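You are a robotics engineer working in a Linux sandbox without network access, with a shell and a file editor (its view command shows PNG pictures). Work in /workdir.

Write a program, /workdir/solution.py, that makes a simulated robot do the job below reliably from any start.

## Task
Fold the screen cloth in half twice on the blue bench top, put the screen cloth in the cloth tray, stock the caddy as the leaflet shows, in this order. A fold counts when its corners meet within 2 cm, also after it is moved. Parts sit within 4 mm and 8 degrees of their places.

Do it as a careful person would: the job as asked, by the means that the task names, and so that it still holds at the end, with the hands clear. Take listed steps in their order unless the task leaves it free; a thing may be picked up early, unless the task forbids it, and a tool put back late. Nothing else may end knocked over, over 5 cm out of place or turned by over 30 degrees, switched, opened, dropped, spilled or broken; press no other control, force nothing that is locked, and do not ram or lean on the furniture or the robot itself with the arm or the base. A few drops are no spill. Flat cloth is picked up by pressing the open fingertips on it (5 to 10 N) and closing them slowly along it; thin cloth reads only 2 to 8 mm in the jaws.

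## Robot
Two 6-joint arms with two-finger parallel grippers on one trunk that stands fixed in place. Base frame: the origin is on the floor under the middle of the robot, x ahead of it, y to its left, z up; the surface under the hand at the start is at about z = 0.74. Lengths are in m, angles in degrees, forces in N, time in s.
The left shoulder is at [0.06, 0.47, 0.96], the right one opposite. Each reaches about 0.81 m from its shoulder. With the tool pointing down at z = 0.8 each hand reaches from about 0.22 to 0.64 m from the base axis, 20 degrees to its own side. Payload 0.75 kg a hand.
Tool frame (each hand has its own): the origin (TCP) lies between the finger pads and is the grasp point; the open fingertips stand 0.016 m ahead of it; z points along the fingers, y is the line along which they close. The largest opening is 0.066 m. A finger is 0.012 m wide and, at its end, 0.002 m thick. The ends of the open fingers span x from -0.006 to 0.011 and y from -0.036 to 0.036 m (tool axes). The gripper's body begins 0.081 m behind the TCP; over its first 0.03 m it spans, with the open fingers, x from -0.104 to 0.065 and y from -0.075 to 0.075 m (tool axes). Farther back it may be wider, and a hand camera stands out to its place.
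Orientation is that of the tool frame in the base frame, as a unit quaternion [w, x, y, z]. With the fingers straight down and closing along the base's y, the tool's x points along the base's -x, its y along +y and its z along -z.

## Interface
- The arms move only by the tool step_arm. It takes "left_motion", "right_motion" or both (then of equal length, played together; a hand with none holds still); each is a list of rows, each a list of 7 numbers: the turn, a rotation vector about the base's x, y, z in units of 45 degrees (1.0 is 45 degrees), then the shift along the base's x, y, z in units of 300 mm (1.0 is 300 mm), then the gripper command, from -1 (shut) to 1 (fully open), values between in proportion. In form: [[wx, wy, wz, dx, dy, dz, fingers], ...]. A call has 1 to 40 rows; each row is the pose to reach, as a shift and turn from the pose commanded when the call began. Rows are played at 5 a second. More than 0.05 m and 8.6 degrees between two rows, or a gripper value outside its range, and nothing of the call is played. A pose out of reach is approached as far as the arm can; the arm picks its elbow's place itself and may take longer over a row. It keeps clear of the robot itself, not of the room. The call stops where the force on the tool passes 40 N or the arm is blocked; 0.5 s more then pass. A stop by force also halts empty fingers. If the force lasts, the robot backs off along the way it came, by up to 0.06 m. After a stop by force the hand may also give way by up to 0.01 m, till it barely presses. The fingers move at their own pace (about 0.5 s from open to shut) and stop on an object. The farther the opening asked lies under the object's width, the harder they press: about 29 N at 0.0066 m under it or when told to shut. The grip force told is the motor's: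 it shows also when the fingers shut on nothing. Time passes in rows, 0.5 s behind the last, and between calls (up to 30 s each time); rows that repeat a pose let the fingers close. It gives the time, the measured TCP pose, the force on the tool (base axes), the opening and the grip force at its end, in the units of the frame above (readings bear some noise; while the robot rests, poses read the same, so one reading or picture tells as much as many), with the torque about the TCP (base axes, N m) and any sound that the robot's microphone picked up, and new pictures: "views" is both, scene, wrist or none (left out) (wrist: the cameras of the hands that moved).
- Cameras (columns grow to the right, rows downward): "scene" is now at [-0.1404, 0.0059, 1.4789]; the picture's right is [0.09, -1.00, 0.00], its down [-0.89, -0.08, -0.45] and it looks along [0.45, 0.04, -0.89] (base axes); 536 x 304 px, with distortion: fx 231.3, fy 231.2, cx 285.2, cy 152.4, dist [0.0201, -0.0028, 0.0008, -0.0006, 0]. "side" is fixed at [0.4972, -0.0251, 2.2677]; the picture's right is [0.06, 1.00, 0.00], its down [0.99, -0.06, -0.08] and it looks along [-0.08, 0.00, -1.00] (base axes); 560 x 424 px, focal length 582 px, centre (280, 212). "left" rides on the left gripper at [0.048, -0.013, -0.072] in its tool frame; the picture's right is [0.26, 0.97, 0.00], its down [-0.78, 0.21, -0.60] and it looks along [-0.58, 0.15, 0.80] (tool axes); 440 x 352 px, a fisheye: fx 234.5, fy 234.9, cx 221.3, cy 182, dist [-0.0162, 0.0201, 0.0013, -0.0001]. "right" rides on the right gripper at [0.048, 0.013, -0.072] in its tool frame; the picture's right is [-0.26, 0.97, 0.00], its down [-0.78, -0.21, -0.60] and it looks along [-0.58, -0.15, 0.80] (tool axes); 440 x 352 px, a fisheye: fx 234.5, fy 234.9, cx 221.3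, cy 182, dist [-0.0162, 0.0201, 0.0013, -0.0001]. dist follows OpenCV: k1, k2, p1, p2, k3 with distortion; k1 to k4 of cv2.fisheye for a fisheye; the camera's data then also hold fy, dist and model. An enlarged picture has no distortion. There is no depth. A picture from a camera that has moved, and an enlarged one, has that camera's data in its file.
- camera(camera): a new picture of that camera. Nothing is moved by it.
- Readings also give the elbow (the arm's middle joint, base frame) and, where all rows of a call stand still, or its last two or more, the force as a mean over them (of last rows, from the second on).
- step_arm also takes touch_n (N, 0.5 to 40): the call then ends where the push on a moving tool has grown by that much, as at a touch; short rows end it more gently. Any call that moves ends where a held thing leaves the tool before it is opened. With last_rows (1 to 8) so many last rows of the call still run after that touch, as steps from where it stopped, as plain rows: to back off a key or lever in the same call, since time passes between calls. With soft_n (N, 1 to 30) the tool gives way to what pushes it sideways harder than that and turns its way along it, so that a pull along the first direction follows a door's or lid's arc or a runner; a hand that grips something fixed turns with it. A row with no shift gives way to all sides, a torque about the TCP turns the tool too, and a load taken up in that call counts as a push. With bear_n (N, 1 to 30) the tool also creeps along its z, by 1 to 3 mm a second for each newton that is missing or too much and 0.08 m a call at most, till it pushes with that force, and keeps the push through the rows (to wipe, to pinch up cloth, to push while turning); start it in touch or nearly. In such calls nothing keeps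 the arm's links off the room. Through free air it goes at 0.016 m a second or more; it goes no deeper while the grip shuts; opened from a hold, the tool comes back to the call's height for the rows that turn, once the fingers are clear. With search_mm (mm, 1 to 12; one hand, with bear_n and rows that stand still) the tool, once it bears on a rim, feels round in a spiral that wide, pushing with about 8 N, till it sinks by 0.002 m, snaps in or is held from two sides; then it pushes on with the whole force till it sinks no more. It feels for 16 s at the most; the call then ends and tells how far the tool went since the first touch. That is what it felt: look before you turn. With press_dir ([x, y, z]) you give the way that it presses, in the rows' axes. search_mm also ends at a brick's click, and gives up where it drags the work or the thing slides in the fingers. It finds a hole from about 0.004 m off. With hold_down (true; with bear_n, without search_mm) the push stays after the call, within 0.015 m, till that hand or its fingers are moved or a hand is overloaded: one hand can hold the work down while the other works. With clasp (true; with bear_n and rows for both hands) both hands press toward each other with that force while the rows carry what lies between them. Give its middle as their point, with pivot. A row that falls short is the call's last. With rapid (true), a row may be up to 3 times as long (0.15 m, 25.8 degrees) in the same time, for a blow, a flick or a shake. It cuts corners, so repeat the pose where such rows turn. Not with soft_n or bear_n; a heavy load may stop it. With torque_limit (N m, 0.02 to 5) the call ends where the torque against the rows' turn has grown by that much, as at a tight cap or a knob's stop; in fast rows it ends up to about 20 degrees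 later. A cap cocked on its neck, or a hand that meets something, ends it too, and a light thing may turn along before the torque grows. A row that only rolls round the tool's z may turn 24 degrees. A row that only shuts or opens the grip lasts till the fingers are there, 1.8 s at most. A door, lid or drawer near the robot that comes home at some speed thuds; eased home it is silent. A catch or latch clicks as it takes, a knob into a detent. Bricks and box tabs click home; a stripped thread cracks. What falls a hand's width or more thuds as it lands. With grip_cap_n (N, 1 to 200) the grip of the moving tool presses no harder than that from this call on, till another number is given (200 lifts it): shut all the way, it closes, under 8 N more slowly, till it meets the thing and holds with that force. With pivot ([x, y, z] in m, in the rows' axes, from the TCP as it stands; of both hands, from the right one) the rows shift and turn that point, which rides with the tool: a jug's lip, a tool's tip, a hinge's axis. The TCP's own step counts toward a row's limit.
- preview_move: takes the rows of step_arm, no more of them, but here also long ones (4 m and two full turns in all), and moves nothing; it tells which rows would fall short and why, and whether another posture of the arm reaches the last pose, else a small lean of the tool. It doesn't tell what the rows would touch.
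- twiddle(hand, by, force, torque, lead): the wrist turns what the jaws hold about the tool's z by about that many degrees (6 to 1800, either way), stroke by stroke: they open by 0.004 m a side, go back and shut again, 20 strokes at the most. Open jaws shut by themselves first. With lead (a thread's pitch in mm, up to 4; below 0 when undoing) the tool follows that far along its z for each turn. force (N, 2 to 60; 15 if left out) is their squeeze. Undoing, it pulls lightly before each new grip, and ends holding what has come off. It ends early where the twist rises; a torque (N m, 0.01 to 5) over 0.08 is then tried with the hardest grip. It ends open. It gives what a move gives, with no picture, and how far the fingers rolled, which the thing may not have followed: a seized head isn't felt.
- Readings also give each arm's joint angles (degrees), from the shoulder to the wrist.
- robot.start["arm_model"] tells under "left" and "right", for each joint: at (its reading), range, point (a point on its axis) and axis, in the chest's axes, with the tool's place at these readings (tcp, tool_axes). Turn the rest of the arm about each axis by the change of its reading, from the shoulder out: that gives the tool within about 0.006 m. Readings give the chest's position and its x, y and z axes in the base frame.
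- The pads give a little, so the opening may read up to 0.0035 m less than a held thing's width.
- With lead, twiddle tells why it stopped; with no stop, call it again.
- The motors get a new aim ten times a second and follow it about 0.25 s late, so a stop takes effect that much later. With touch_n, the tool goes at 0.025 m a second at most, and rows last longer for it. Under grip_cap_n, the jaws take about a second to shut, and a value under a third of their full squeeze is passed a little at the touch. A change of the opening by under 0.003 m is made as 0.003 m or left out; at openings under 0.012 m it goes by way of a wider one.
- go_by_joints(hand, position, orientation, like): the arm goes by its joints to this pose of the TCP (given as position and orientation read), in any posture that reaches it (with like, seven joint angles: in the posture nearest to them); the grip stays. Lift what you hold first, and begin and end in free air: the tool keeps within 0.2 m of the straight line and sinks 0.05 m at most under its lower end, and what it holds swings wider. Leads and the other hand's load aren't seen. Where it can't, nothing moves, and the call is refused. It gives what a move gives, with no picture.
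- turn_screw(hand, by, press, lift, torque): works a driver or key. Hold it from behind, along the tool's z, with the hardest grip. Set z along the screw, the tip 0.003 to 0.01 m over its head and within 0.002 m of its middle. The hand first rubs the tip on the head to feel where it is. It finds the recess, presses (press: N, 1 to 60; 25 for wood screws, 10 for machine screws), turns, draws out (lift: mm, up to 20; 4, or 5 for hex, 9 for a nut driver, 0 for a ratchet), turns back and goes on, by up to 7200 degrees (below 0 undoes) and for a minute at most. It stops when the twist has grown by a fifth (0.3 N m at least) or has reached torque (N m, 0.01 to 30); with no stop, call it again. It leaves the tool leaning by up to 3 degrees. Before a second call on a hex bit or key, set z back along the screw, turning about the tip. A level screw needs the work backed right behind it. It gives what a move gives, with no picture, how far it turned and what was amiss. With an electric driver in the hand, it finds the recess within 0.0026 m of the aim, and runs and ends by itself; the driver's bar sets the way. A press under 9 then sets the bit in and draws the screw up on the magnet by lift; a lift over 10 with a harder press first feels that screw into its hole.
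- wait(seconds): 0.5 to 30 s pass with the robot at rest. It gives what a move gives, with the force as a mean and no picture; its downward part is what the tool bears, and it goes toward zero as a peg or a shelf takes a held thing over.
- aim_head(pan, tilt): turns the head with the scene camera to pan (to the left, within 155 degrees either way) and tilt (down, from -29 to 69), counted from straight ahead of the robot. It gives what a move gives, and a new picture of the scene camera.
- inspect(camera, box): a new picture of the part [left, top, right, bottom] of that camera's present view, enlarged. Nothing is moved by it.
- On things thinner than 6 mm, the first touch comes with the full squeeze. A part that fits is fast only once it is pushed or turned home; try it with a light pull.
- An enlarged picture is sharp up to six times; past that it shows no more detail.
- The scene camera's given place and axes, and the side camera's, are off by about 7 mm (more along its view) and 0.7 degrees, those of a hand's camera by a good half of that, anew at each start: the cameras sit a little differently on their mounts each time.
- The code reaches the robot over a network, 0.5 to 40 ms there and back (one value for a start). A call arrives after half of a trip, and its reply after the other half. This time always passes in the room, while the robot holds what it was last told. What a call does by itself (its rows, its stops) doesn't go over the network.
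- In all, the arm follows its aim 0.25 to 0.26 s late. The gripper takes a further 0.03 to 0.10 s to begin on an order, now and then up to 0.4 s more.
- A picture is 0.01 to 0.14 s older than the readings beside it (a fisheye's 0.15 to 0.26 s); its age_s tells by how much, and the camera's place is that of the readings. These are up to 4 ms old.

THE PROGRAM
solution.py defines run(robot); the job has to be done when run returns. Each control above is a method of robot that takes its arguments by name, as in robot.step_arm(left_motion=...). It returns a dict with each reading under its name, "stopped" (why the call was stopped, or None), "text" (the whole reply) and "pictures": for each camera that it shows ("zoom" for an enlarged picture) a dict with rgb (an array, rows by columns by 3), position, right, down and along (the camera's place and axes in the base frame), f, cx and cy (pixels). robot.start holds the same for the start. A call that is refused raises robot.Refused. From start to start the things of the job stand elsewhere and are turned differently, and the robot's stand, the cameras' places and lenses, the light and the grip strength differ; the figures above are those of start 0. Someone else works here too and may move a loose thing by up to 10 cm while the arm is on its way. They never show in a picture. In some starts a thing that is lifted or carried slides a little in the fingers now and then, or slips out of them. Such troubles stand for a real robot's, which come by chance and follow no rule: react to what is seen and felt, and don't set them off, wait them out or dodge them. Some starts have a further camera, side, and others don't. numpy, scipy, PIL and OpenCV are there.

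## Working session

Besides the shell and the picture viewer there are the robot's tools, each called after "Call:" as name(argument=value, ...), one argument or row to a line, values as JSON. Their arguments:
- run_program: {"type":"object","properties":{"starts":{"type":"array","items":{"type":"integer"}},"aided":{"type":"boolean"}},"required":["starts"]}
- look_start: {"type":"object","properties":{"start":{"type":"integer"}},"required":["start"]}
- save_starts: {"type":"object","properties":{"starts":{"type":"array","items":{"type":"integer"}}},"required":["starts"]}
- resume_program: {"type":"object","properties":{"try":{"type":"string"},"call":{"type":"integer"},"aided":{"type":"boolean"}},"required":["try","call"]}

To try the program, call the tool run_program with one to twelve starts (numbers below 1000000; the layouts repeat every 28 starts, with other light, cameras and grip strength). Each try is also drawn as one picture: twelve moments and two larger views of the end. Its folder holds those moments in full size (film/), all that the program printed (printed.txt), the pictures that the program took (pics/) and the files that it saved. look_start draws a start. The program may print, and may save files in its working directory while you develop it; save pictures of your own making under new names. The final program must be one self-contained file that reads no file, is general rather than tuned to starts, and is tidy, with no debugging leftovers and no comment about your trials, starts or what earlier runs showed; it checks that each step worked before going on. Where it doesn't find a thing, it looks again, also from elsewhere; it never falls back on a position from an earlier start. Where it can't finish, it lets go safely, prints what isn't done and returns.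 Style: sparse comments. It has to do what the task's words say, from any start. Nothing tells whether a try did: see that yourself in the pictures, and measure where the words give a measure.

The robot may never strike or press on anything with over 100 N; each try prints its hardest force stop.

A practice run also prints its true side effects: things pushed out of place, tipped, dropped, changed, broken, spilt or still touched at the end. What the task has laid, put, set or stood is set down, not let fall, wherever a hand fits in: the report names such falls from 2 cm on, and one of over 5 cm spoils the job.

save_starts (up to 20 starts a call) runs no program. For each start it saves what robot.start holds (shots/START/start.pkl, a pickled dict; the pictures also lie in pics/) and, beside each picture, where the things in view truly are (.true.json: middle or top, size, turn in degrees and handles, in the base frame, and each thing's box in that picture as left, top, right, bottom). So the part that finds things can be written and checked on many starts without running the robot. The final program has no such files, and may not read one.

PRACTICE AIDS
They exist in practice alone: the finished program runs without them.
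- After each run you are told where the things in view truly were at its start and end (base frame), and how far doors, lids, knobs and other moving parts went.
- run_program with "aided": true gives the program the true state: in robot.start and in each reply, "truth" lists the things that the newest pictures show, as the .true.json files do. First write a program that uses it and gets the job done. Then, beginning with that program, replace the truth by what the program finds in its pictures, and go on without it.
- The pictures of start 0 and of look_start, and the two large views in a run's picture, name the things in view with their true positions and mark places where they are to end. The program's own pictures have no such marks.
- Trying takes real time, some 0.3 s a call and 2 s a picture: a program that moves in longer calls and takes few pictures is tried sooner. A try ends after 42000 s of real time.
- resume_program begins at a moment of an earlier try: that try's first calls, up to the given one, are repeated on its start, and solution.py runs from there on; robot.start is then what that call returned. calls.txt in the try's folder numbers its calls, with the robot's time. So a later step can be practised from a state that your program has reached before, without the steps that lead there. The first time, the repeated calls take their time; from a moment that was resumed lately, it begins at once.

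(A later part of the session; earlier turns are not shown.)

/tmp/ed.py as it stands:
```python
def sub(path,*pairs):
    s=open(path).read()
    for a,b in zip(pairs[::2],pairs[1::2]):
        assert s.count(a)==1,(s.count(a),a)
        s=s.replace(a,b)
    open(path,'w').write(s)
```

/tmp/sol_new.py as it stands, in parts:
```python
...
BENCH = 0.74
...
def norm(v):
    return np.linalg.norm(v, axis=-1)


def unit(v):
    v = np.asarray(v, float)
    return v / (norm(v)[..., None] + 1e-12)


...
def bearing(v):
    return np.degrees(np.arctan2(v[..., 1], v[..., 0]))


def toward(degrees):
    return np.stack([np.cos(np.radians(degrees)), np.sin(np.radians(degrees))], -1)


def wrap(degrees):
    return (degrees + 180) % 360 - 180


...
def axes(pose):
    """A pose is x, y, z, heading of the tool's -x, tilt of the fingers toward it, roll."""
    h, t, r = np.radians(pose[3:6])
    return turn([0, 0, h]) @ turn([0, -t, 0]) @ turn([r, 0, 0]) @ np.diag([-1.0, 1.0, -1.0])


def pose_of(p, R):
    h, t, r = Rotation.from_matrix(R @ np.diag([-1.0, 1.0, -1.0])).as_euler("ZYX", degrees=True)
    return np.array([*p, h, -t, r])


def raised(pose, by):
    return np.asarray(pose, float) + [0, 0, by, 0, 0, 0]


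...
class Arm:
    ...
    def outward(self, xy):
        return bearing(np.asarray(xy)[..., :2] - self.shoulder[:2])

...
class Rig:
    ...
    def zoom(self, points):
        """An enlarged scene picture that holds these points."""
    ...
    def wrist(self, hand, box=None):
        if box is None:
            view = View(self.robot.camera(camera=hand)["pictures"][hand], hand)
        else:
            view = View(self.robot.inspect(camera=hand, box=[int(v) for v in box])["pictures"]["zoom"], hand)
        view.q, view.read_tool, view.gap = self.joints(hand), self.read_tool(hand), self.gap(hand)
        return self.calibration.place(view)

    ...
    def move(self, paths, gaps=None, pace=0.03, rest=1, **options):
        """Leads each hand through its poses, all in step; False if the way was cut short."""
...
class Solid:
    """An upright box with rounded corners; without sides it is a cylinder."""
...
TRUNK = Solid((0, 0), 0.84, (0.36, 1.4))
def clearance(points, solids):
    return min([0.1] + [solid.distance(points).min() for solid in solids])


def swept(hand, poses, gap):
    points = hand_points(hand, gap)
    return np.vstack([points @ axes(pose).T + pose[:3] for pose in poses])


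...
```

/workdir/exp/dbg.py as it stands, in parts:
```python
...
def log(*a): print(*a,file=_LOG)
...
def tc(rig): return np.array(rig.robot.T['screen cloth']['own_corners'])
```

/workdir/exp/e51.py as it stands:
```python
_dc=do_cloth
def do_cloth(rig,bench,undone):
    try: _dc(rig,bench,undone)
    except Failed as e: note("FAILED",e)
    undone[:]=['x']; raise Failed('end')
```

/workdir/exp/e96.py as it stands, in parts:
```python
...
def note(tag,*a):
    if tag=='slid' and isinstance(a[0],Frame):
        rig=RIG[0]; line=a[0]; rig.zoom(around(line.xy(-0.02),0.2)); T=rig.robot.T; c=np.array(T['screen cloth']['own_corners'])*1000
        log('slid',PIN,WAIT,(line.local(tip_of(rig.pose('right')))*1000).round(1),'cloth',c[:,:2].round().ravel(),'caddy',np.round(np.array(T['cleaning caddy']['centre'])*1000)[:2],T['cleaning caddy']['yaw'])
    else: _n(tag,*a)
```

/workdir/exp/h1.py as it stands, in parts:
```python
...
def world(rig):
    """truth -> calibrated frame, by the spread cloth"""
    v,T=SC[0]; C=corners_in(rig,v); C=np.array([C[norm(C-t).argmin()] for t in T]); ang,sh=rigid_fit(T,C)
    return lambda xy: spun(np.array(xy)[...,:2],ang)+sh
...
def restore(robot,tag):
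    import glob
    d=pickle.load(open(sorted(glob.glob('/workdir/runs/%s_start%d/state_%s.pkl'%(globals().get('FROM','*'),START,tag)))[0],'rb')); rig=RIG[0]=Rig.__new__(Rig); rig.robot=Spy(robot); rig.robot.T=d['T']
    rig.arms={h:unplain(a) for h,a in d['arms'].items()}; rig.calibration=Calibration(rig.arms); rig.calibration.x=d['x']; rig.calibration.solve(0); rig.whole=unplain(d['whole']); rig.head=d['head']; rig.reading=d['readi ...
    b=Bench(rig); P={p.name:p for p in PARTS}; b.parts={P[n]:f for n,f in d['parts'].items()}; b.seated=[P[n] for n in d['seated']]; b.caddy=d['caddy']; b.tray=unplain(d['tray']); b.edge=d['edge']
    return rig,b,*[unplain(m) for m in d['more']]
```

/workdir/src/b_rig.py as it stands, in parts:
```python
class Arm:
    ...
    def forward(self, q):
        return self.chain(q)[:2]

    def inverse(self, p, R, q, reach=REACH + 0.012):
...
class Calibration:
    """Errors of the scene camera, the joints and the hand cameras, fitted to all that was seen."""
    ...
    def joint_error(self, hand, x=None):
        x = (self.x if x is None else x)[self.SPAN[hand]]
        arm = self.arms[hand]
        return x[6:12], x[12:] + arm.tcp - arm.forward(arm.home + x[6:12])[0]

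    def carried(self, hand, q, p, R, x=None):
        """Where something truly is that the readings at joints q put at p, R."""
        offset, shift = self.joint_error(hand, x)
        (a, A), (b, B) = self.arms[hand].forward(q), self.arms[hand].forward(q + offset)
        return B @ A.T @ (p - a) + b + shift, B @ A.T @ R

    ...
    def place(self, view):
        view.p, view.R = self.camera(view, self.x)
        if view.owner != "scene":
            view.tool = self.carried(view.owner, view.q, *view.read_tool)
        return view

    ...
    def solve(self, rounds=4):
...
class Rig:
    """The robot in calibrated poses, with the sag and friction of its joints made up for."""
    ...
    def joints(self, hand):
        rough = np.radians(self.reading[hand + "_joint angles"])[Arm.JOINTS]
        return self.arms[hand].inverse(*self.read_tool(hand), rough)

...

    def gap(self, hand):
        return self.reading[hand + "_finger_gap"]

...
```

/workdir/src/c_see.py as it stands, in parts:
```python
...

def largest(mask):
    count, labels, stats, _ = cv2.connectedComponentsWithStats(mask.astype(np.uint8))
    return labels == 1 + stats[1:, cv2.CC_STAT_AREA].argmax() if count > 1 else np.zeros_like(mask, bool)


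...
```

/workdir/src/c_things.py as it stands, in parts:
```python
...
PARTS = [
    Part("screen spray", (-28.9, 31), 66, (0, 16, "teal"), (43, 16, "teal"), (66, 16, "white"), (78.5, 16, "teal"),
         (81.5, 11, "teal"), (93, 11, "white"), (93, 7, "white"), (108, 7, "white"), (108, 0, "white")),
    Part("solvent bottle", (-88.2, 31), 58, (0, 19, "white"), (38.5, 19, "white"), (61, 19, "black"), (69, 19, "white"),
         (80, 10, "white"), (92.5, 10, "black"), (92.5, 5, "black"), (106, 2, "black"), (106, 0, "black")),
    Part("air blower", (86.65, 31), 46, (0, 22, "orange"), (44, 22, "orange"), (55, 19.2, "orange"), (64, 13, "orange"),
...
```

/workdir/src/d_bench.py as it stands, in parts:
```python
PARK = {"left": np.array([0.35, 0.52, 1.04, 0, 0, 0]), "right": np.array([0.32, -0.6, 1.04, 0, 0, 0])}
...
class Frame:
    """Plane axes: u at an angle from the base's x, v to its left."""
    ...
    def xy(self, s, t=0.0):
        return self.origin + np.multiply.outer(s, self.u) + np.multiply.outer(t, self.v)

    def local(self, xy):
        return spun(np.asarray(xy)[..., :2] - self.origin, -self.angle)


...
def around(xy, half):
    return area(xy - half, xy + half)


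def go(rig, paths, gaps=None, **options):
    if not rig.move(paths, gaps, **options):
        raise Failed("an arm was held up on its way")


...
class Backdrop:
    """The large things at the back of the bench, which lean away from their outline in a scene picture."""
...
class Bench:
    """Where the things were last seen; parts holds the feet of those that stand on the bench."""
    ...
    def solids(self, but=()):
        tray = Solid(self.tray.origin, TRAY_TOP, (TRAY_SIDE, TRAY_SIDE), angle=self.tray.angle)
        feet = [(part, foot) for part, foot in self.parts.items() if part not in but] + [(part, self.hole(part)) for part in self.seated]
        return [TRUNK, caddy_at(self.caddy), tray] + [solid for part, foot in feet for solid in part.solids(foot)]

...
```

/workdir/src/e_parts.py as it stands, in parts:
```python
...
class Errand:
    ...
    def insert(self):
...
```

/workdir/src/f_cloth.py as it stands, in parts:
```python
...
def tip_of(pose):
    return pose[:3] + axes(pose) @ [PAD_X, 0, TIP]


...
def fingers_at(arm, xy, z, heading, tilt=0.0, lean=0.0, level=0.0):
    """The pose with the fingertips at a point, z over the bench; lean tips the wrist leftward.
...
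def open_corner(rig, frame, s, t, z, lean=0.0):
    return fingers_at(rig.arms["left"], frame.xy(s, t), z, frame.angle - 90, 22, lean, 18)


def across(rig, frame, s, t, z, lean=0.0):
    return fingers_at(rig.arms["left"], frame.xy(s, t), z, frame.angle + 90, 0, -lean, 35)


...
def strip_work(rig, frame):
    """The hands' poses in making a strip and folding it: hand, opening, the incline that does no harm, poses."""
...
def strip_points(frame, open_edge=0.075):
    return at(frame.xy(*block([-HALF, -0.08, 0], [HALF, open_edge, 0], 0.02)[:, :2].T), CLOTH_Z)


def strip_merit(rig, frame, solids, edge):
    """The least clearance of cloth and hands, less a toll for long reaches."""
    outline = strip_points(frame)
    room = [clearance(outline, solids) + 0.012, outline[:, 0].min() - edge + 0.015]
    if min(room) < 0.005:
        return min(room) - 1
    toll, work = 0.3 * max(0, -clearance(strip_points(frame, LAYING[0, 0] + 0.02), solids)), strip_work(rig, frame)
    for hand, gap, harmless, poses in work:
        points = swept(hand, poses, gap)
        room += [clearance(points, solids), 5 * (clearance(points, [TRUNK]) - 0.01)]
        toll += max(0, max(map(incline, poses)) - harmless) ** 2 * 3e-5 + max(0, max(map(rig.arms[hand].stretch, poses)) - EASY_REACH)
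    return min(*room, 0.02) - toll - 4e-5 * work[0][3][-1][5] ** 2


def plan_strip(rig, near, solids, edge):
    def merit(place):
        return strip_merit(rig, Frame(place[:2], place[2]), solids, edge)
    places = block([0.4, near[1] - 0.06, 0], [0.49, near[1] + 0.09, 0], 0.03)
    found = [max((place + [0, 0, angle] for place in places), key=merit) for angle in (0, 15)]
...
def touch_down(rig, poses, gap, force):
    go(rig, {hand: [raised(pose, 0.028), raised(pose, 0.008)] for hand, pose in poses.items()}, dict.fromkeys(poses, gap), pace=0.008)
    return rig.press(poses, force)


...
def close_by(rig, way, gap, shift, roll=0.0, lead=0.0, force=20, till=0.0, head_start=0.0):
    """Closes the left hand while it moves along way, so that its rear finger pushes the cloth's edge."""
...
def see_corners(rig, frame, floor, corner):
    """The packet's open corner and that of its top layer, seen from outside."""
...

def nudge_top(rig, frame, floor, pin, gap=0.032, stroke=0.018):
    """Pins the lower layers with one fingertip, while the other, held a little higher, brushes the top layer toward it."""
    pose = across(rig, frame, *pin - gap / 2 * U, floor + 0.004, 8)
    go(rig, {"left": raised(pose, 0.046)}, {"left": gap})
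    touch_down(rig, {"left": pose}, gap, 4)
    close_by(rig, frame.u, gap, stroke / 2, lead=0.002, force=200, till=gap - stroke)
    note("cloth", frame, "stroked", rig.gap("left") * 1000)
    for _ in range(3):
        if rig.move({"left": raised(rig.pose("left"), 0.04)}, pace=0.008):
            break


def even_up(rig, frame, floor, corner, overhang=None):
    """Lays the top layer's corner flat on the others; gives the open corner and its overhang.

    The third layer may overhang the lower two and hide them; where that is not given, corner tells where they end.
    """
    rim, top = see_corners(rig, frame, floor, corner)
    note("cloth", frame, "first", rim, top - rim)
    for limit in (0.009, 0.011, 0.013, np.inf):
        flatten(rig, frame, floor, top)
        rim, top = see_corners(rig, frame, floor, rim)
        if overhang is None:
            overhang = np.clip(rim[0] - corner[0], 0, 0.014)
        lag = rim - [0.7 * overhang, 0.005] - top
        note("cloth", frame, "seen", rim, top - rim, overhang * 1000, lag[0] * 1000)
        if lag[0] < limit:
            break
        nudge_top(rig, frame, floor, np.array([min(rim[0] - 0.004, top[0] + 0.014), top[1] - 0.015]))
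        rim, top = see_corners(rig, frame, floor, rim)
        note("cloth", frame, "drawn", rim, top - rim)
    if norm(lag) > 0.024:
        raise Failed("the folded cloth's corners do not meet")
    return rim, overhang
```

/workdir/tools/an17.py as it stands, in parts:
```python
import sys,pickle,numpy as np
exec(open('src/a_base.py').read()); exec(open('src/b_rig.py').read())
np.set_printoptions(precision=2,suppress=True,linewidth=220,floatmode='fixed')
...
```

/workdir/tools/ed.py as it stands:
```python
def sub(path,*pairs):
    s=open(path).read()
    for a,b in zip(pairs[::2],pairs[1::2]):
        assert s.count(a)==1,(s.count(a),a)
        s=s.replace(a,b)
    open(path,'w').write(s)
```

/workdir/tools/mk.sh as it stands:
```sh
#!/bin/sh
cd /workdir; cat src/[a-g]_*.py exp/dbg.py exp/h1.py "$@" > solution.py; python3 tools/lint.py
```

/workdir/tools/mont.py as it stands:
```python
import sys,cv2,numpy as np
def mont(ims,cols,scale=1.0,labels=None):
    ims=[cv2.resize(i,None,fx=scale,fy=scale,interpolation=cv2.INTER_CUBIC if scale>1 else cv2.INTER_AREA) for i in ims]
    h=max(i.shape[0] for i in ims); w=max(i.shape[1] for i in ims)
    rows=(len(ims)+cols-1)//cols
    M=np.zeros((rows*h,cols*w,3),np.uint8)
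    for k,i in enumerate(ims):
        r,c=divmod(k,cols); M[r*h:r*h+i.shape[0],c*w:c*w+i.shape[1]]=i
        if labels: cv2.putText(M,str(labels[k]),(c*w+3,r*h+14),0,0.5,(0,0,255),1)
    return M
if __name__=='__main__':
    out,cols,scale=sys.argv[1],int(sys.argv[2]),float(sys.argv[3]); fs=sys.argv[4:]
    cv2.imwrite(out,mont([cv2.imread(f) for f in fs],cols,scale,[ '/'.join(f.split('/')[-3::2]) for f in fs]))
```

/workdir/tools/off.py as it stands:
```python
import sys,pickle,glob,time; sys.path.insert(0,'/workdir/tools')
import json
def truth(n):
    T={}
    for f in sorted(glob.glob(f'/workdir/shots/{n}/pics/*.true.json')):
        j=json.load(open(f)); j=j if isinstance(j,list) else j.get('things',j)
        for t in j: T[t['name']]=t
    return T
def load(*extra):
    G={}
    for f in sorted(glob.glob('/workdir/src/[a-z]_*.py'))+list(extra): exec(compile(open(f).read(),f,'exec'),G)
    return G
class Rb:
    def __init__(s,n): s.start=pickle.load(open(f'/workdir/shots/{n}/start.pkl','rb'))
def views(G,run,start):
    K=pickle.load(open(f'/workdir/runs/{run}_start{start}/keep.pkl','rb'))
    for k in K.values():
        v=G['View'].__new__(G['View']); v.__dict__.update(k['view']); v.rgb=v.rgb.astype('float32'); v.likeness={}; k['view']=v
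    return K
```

```bash
cd /workdir && python3 - <<'E'
import sys; sys.path.insert(0,'tools')
from ed import sub
sub('src/c_see.py','''def largest(mask):
    count, labels, stats, _ = cv2.connectedComponentsWithStats(mask.astype(np.uint8))
    return labels == 1 + stats[1:, cv2.CC_STAT_AREA].argmax() if count > 1 else np.zeros_like(mask, bool)''',
'''def largest(mask, weight=1.0):
    count, labels = cv2.connectedComponents(mask.astype(np.uint8))
    return labels == np.bincount(labels.ravel(), (mask * weight).ravel()).argmax() if count > 1 else np.zeros_like(mask, bool)''')
E
cat > exp/e98.py <<'E'
def tl(rig,f):
    rig.zoom(around(f.xy(0.0),0.2)); Q=tc(rig)[[3,0,1,2]]; return f.local(world(rig)(Q))
def nudge2(rig, frame, floor, gap=0.032, stroke=0.018, lean=8):
    arm, middle = rig.arms["left"], frame.xy(gap / 2)
    side = min((1, -1), key=lambda side: abs(wrap(frame.angle + 90 * side - arm.outward(middle))))
    pose = fingers_at(arm, middle, floor + 0.004, frame.angle + 90 * side, 0, -lean * side, 35)
    go(rig, {"left": raised(pose, 0.046)}, {"left": gap})
    touch_down(rig, {"left": pose}, gap, 4)
    log('pose',rig.pose('left').round(3),(frame.local(tip_of(rig.pose('left')))*1000).round(1),round((tip_of(rig.pose('left'))[2]-BENCH-floor)*1000,1)); rig.wrist('left')
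    close_by(rig, frame.u, gap, stroke / 2, lead=0.002, force=200, till=gap - stroke)
    log('pose',rig.pose('left').round(3),(frame.local(tip_of(rig.pose('left')))*1000).round(1),round((tip_of(rig.pose('left'))[2]-BENCH-floor)*1000,1)); rig.wrist('left')
    for _ in range(3):
        if rig.move({"left": raised(rig.pose("left"), 0.04)}, pace=0.008):
            break
FROM='327'
def run(robot):
    rig,b,frame,corner,oh=restore(robot,'packet')
    rim=corner
    for k in range(3):
        rim,top=see_corners(rig,frame,0.0,rim); note("cloth", frame, "seen", rim, top - rim)
        L=tl(rig,frame); lag=L[:2].mean(0)-L[3]
        if norm(lag)<0.008: break
        f=Frame(frame.xy(*L[3]-[0.016,0.014]),frame.angle+np.clip(bearing(lag),0,90))
        nudge2(rig,f,0.0,0.036,0.022,7)
        note('cloth',frame,'nudged',float(bearing(lag)))
    rim,top=see_corners(rig,frame,0.0,rim); note("cloth", frame, "seen", rim, top - rim)
E
sh tools/mk.sh exp/e98.py
```

```text
(no output)
```

Call:
resume_program(
  try="327_start537",
  call=143,
  aided=true,
)

```text
start 537: the program ran to its end; ended at 264 s after 47 calls; force stops 0; side effects: none; picture: runs/328_start537/film.png
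truly, at the start (base frame, m): screen cloth middle [0.521, -0.015, 0.741], its own corners [[0.369, 0.131, 0.741], [0.374, -0.166, 0.741], [0.672, -0.156, 0.742], [0.665, 0.132, 0.741]], 100% lying open; blue bench top top [0.635, -0.025, 0.74], turned -90.0 degrees; cloth tray inside top [0.485, 0.31, 0.744], turned -90.0 degrees; cleaning caddy middle [0.605, -0.385, 0.754], turned -91.0 degrees; solvent bottle middle [0.486, -0.205, 0.793], turned -89.0 degrees; screen spray middle [0.385, -0.201, 0.794], turned -32.0 degrees; finger cot tube middle [0.404, -0.441, 0.775], turned -43.0 degrees; air blower middle [0.486, -0.332, 0.794], turned 82.0 degrees; swab tube middle [0.344, -0.476, 0.783], turned 170.0 degrees; lens brush middle [0.526, -0.542, 0.78], turned -161.0 degrees; inspection torch middle [0.494, -0.4, 0.782], turned 153.0 degrees; sticker tub middle [0.381, -0.376, 0.769], turned -63.0 degrees; cloth tray middle [0.485, 0.31, 0.752], turned -90.0 degrees; leaflet middle [0.833, -0.283, 0.873], turned -96.0 degrees
truly, at the end (base frame, m): screen cloth middle [0.53, 0.072, 0.745], its own corners [[0.6, 0.138, 0.743], [0.596, 0.146, 0.749], [0.594, 0.141, 0.749], [0.593, 0.135, 0.741]], 26% lying open; blue bench top top [0.635, -0.025, 0.74], turned -90.0 degrees; cloth tray inside top [0.485, 0.31, 0.744], turned -90.0 degrees; cleaning caddy middle [0.605, -0.385, 0.754], turned -91.0 degrees; solvent bottle middle [0.401, -0.29, 0.793], turned -93.0 degrees; screen spray middle [0.385, -0.201, 0.794], turned -32.0 degrees; finger cot tube middle [0.404, -0.441, 0.775], turned -43.0 degrees; air blower middle [0.486, -0.332, 0.794], turned 82.0 degrees; swab tube middle [0.344, -0.476, 0.783], turned 170.0 degrees; lens brush middle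 [0.526, -0.542, 0.78], turned -161.0 degrees; inspection torch middle [0.494, -0.4, 0.782], turned 153.0 degrees; sticker tub middle [0.381, -0.376, 0.769], turned -63.0 degrees; cloth tray middle [0.485, 0.31, 0.752], turned -90.0 degrees; pack of surface wipes middle [0.905, 0.175, 0.766], turned -93.0 degrees; box of nitrile gloves middle [0.895, 0.445, 0.773], turned -88.0 degrees
```

```bash
cd /workdir && cat runs/328_start537/log.txt | cut -c1-200; d=runs/328_start537; python3 tools/mont.py /tmp/a.png 5 0.75 $d/s_*.png
```

```text
C seen #3 (6 5 2) (-8 -5 5) (-15 -18 11) max 32 top 27 c3 (149 51 0) [153.5  59.2] [-26.  -22.3]
pose [  0.574   0.116   0.762 -38.476  11.517  -7.007] [17.4  1.1] 5.7
pose [  0.579   0.12    0.762 -38.884  12.082  -7.797] [22.8 -0.1] 5.8
C nudged #12 (6 7 2) (-6 -3 7) (-8 -9 10) max 23 top 20 c3 (147 48 0) 48.5
C seen #16 (6 7 2) (-6 -3 7) (-8 -9 10) max 23 top 20 c3 (147 48 0) [152.8  58.4] [-23.7 -14. ]
pose [  0.578   0.121   0.76  -39.896  13.688  -7.172] [16.1 -0.1] 4.3
pose [  0.581   0.121   0.761 -40.054  13.7    -8.162] [17.3 -1.7] 5.0
STOP call 26 stopped in row 3 (left hand): the held thing left the tool; the commanded pose is now the measured one
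C nudged #27 (8 5 2) (-1 3 8) (-1 -4 9) max 15 top 20 c3 (147 48 0) 46.8
C seen #31 (8 5 2) (-1 3 8) (-1 -4 9) max 15 top 20 c3 (147 48 0) [154.3  58.7] [-19.   -9.3]
pose [  0.586   0.128   0.76  -35.92   13.665  -7.283] [18.7 -0.1] 3.9
pose [  0.59    0.131   0.761 -36.26   13.585  -7.663] [23. -1.] 5.2
C nudged #42 (7 3 2) (3 11 8) (1 6 8) max 14 top 19 c3 (150 51 0) 50.6
C seen #46 (7 3 2) (3 11 8) (1 6 8) max 14 top 19 c3 (150 51 0) [154.8  65.7] [-10.  -6.]
```

View /tmp/a.png

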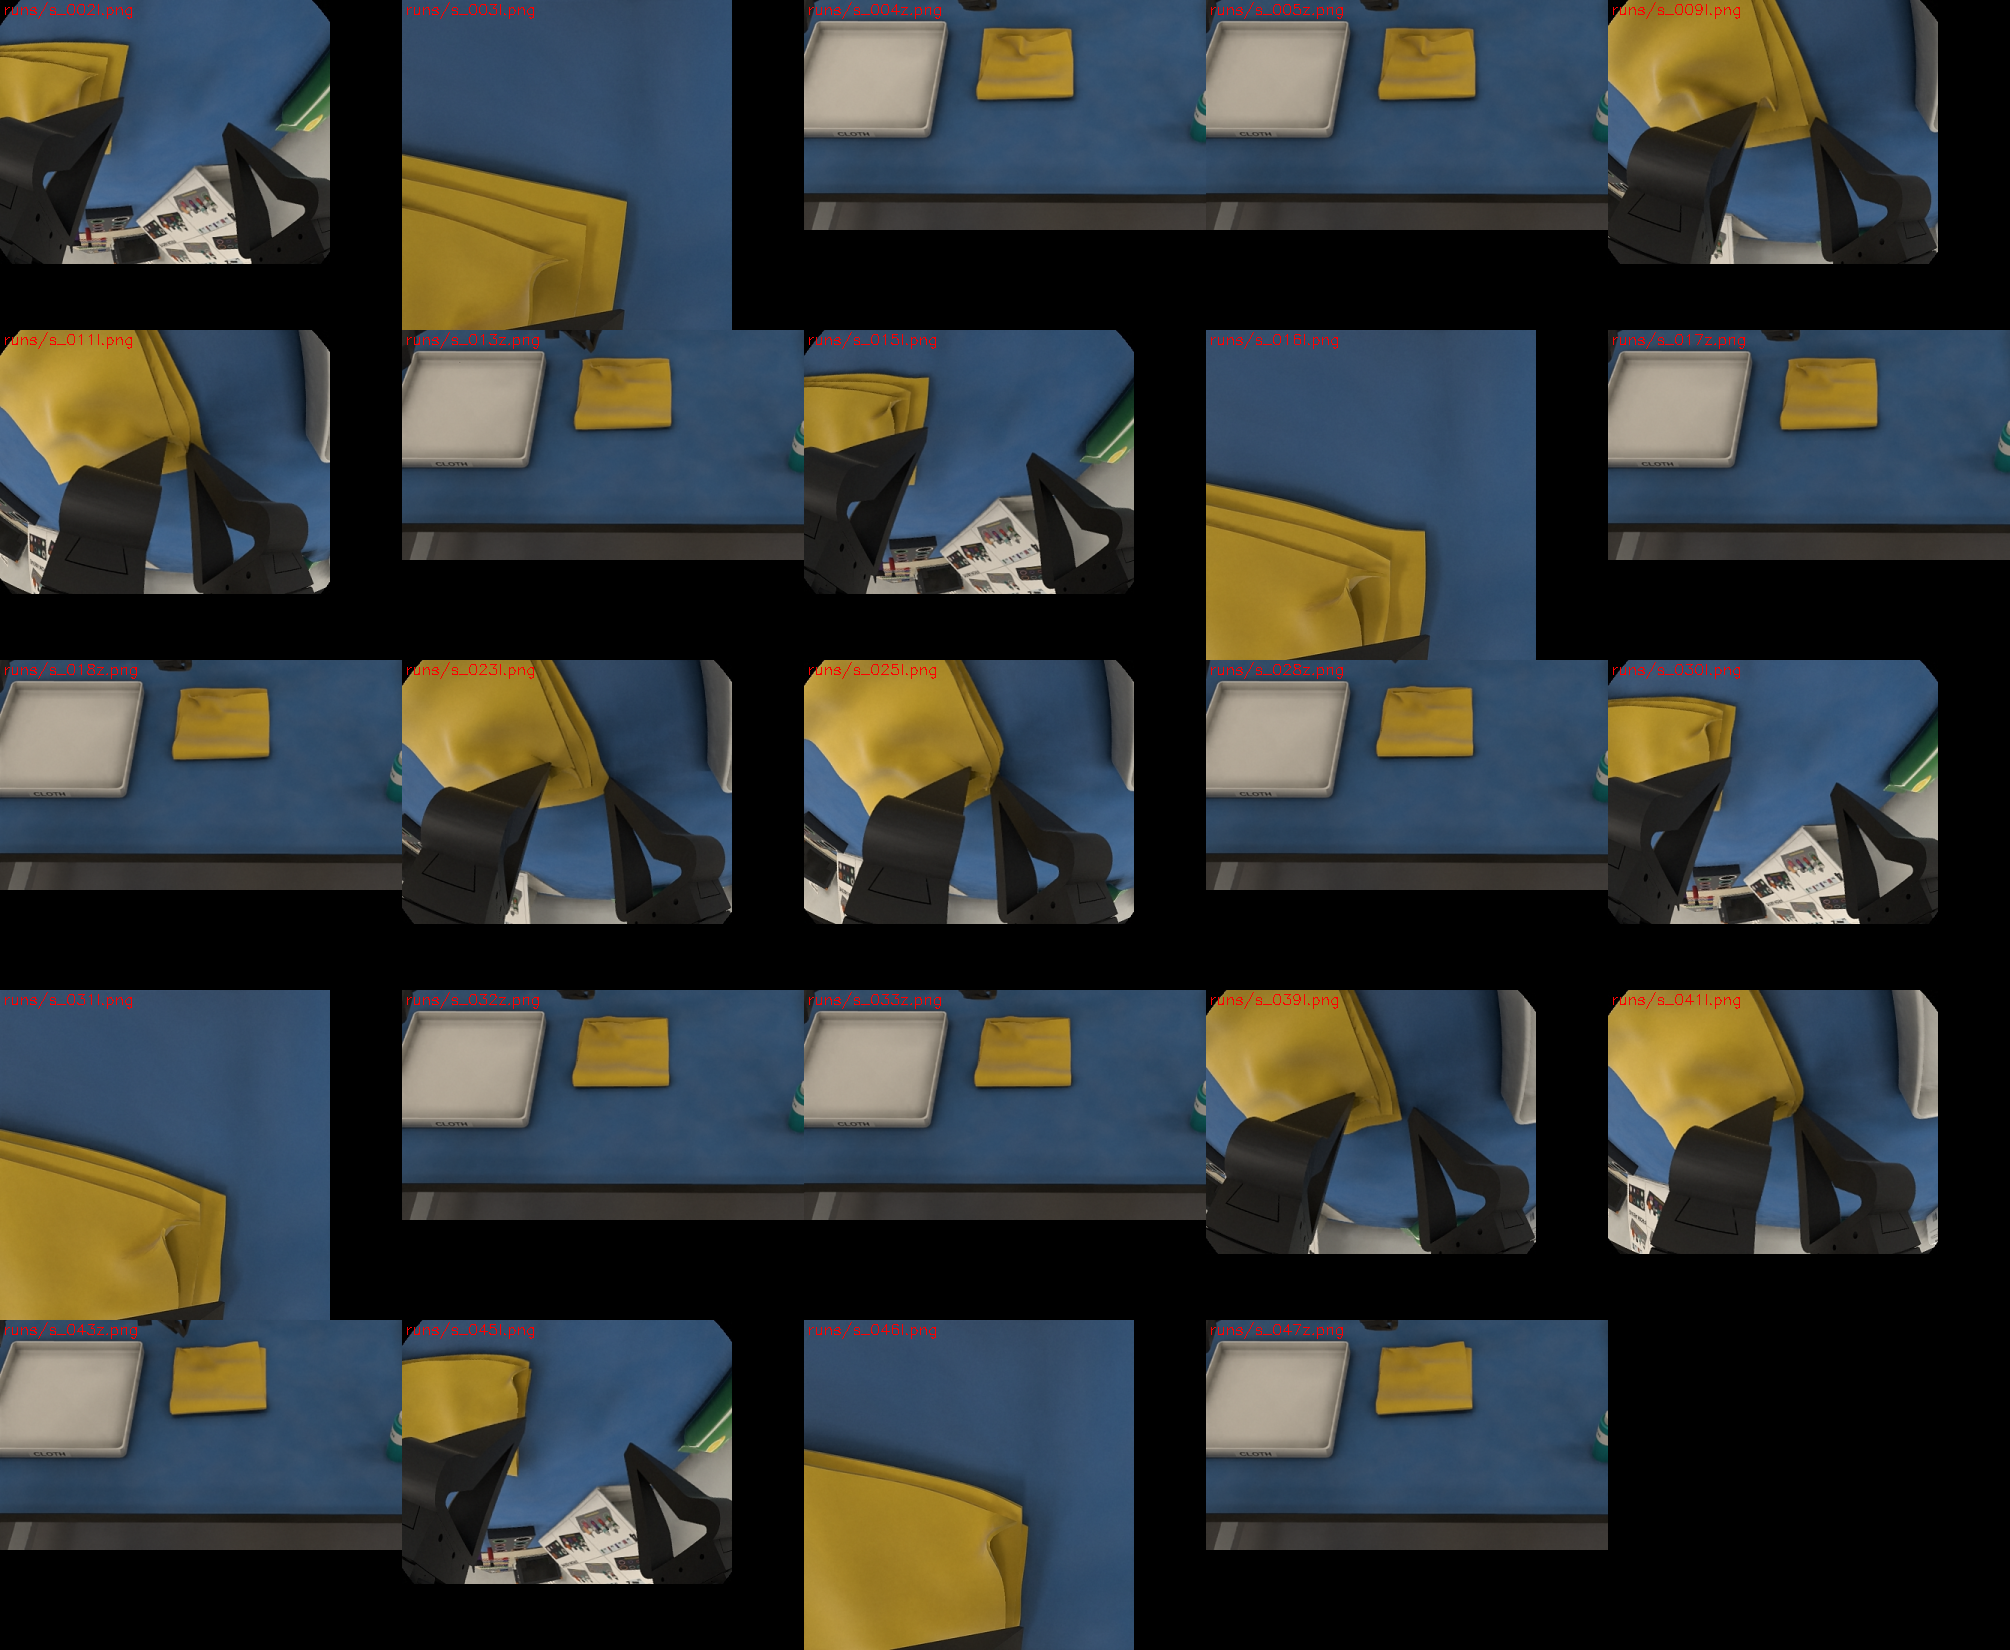

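```bash
cd /workdir && python3 - <<'E'
import sys; sys.path.insert(0,'tools')
from ed import sub
sub('src/f_cloth.py',
'''def nudge_top(rig, frame, floor, pin, gap=0.032, stroke=0.018):
    """Pins the lower layers with one fingertip, while the other, held a little higher, brushes the top layer toward it."""
    pose = across(rig, frame, *pin - gap / 2 * U, floor + 0.004, 8)
''','''def nudge_top(rig, pin, floor, gap=0.033, stroke=0.019):
    """Pins the lower layers with one fingertip, while the other, held a little higher, brushes the top layer along u toward it."""
    arm, middle = rig.arms["left"], pin.xy(-gap / 2)
    side = 1 if pin.v @ toward(arm.outward(middle)) > 0 else -1
    pose = fingers_at(arm, middle, floor + 0.004, pin.angle + 90 * side, 0, -8 * side, 35)
''',
'''    close_by(rig, frame.u, gap, stroke / 2, lead=0.002, force=200, till=gap - stroke)
    note("cloth", frame, "stroked", rig.gap("left") * 1000)
''','''    close_by(rig, pin.u, gap, stroke / 2, lead=0.002, force=200, till=gap - stroke)
''',
'(0.009, 0.011, 0.013, np.inf)','(0.0095, 0.0115, 0.0135, 0.016, np.inf)',
'''        lag = rim - [0.7 * overhang, 0.005] - top
        note("cloth", frame, "seen", rim, top - rim, overhang * 1000, lag[0] * 1000)
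        if lag[0] < limit:
            break
        nudge_top(rig, frame, floor, np.array([min(rim[0] - 0.004, top[0] + 0.014), top[1] - 0.015]))
''','''        lag = np.maximum(rim - [0.7 * overhang, 0.0055] - top, 0)
        note("cloth", frame, "seen", rim, top - rim, overhang * 1000, *lag * 1000)
        if norm(lag) < limit:
            break
        pin = np.minimum(top - [0.018, 0.015] + 0.033 * unit(lag), rim - 0.004)
        nudge_top(rig, Frame(frame.xy(*pin), frame.angle + bearing(lag)), floor)
''',
'def strip_merit(rig, frame, solids, edge):','def strip_merit(rig, frame, solids, edge, trunks):',
'clearance(points, [TRUNK]) - 0.01)]','clearance(points, trunks[hand]) - 0.01)]',
'''        return strip_merit(rig, Frame(place[:2], place[2]), solids, edge)
''','''        return strip_merit(rig, Frame(place[:2], place[2]), solids, edge, trunks)
    # The robot itself keeps the left hand off the trunk, going by its uncalibrated readings.
    misread = rig.misread("left", open_corner(rig, Frame((0.41, 0.1), 0), -0.133, 0.056, 0))
    trunks = {"left": [TRUNK, Solid(misread, TRUNK.top, 2 * TRUNK.half)], "right": [TRUNK]}
''')
sub('src/b_rig.py','''    def gap(self, hand):''','''    def misread(self, hand, pose):
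        """How far the hand's body truly lies from where it is read, near this pose."""
        q, body = self.arms[hand].inverse(pose[:3], axes(pose), self.joints(hand)), pose[:3] - 0.08 * axes(pose)[:, 2]
        return self.calibration.carried(hand, q, body, axes(pose))[0] - body

    def gap(self, hand):''')
E
grep -n "class Frame" -A18 src/*.py; grep -n "^PARK" -A2 src/*.py
cat > tools/trunk2.py <<'E'
import sys,glob,pickle; sys.path.insert(0,'/workdir/tools')
from off import *; G=load(); globals().update(G)
def unplain(o):
    if o[0]=='raw': return o[1]
    x=G[o[0]].__new__(G[o[0]]); x.__dict__.update(o[1]); return x
for r in '327_start627 327_start599 300_start579 311_start600 297_start551 292_start553 278_start463 327_start635 327_start511'.split():
    d=pickle.load(open(f'/workdir/runs/{r}/state_strip.pkl','rb')); rig=Rig.__new__(Rig)
    rig.arms={h:unplain(a) for h,a in d['arms'].items()}; rig.calibration=Calibration(rig.arms); rig.calibration.x=d['x']; rig.calibration.solve(0); rig.reading=d['reading']; rig.whole=unplain(d['whole'])
    b=Bench(rig); P={p.name:p for p in PARTS}; b.parts={P[n]:f for n,f in d['parts'].items()}; b.caddy=d['caddy']; b.tray=unplain(d['tray']); b.edge=d['edge']
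    old,near=[unplain(m) for m in d['more']]
    arm=rig.arms['left']; q0=rig.joints('left'); qp=arm.inverse(np.array(PARK['left'][:3]),axes(np.array(PARK['left'])),arm.home); J=rig.joints; rig.joints=lambda h:qp
    frame,merit=plan_strip(rig,d['sc'][1].mean(0),b.solids([])+[Backdrop(rig.whole)],b.edge)
    mis=rig.misread("left", open_corner(rig, Frame((0.41, 0.1), 0), -0.133, 0.056, 0))
    slant=Frame(frame.xy(*near-0.017*V),frame.angle+5)
    pose=open_corner(rig,slant,0.015,0,0.002,-2.7)
    offset,shift=rig.calibration.joint_error('left')
    read=pose_of(*arm.forward(arm.inverse(pose[:3]-shift,axes(pose),q0+offset)-offset))
    c=lambda p:1000*clearance(swept('left',[p],0.04),[TRUNK])
    S=b.solids([])
    print(r,(old.origin*1000).round(),round(old.angle,1),'->',(frame.origin*1000).round(),round(frame.angle,1),'merit %.1f read %.1f true %.1f'%(merit*1000,c(read),c(pose)),(mis*1000).round(),[round(1000*clearance(swept(h,p,g),S)) for h,g,_,p in strip_work(rig,frame)],round(1000*clearance(strip_points(frame),S)))
E
python3 tools/trunk2.py
```

```text
src/d_bench.py:10:class Frame:
src/d_bench.py-11-    """Plane axes: u at an angle from the base's x, v to its left."""
src/d_bench.py-12-
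src/d_bench.py-13-    def __init__(self, origin, angle):
src/d_bench.py-14-        self.origin, self.angle = np.array(origin[:2], float), angle
src/d_bench.py-15-        self.u = toward(angle)
src/d_bench.py-16-        self.v = left_of(self.u)
src/d_bench.py-17-
src/d_bench.py-18-    def xy(self, s, t=0.0):
src/d_bench.py-19-        return self.origin + np.multiply.outer(s, self.u) + np.multiply.outer(t, self.v)
src/d_bench.py-20-
src/d_bench.py-21-    def local(self, xy):
src/d_bench.py-22-        return spun(np.asarray(xy)[..., :2] - self.origin, -self.angle)
src/d_bench.py-23-
src/d_bench.py-24-
src/d_bench.py-25-def between(a, b, share):
src/d_bench.py-26-    return Frame(a.origin + (b.origin - a.origin) * share, a.angle + (b.angle - a.angle) * share)
src/d_bench.py-27-
src/d_bench.py-28-
src/d_bench.py:3:PARK = {"left": np.array([0.35, 0.52, 1.04, 0, 0, 0]), "right": np.array([0.32, -0.6, 1.04, 0, 0, 0])}
src/d_bench.py-4-LOOKOUTS = np.array([[0.27, -0.3, 1.0, 0, -5, 0], [0.33, -0.52, 1.0, 60, 0, 0], [0.36, -0.1, 1.0, -70, 0, 0]])
src/d_bench.py-5-RIGHT_SIDE = np.array([[0.17, -0.66], [0.74, 0.14]])
327_start627 [407. 127.] 1.2 -> [411. 127.] 0.0 merit 1.8 read -3.6 true 7.8 [10.  6.  1.] [26, 36, 14, 5, 21, 81] 31
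327_start599 [407. 130.] 2.8 -> [411. 131.] 1.6 merit 0.4 read -1.8 true 4.2 [5. 6. 1.] [27, 37, 15, 4, 18, 81] 32
300_start579 [411. 111.] 0.0 -> [415. 105.] -2.8 merit 18.1 read 4.1 true 16.4 [13.  2.  2.] [100, 38, 21, 39, 29, 79] 81
311_start600 [411. 116.] 4.4 -> [407. 115.] 1.6 merit 11.1 read -1.0 true -1.3 [-2.  1. -0.] [46, 33, 22, 13, 14, 89] 46
297_start551 [407. 105.] -3.2 -> [415. 105.] -2.8 merit 18.1 read 6.0 true 19.3 [14.  3.  2.] [100, 38, 20, 40, 29, 83] 81
292_start553 [407. 125.] 1.6 -> [426. 130.] 0.0 merit 4.0 read 21.1 true 20.0 [0. 2. 1.] [45, 49, 12, 12, 36, 100] 49
278_start463 [407.  87.] -3.2 -> [415.  92.] 0.0 merit 19.3 read 3.4 true 11.9 [11. -4.  1.] [100, 40, 37, 89, 25, 68] 74
327_start635 [407. 105.] -3.2 -> [415. 105.] -2.8 merit 18.1 read 10.0 true 19.4 [10.  1.  2.] [100, 38, 20, 40, 29, 76] 81
327_start511 [411.  63.] 0.0 -> [411.  63.] 0.0 merit 17.3 read 10.7 true 9.1 [-3. -9. -1.] [100, 36, 33, 91, 21, 51] 57
```

```bash
cd /workdir && sh tools/mk.sh exp/e51.py
```

```text
(no output)
```

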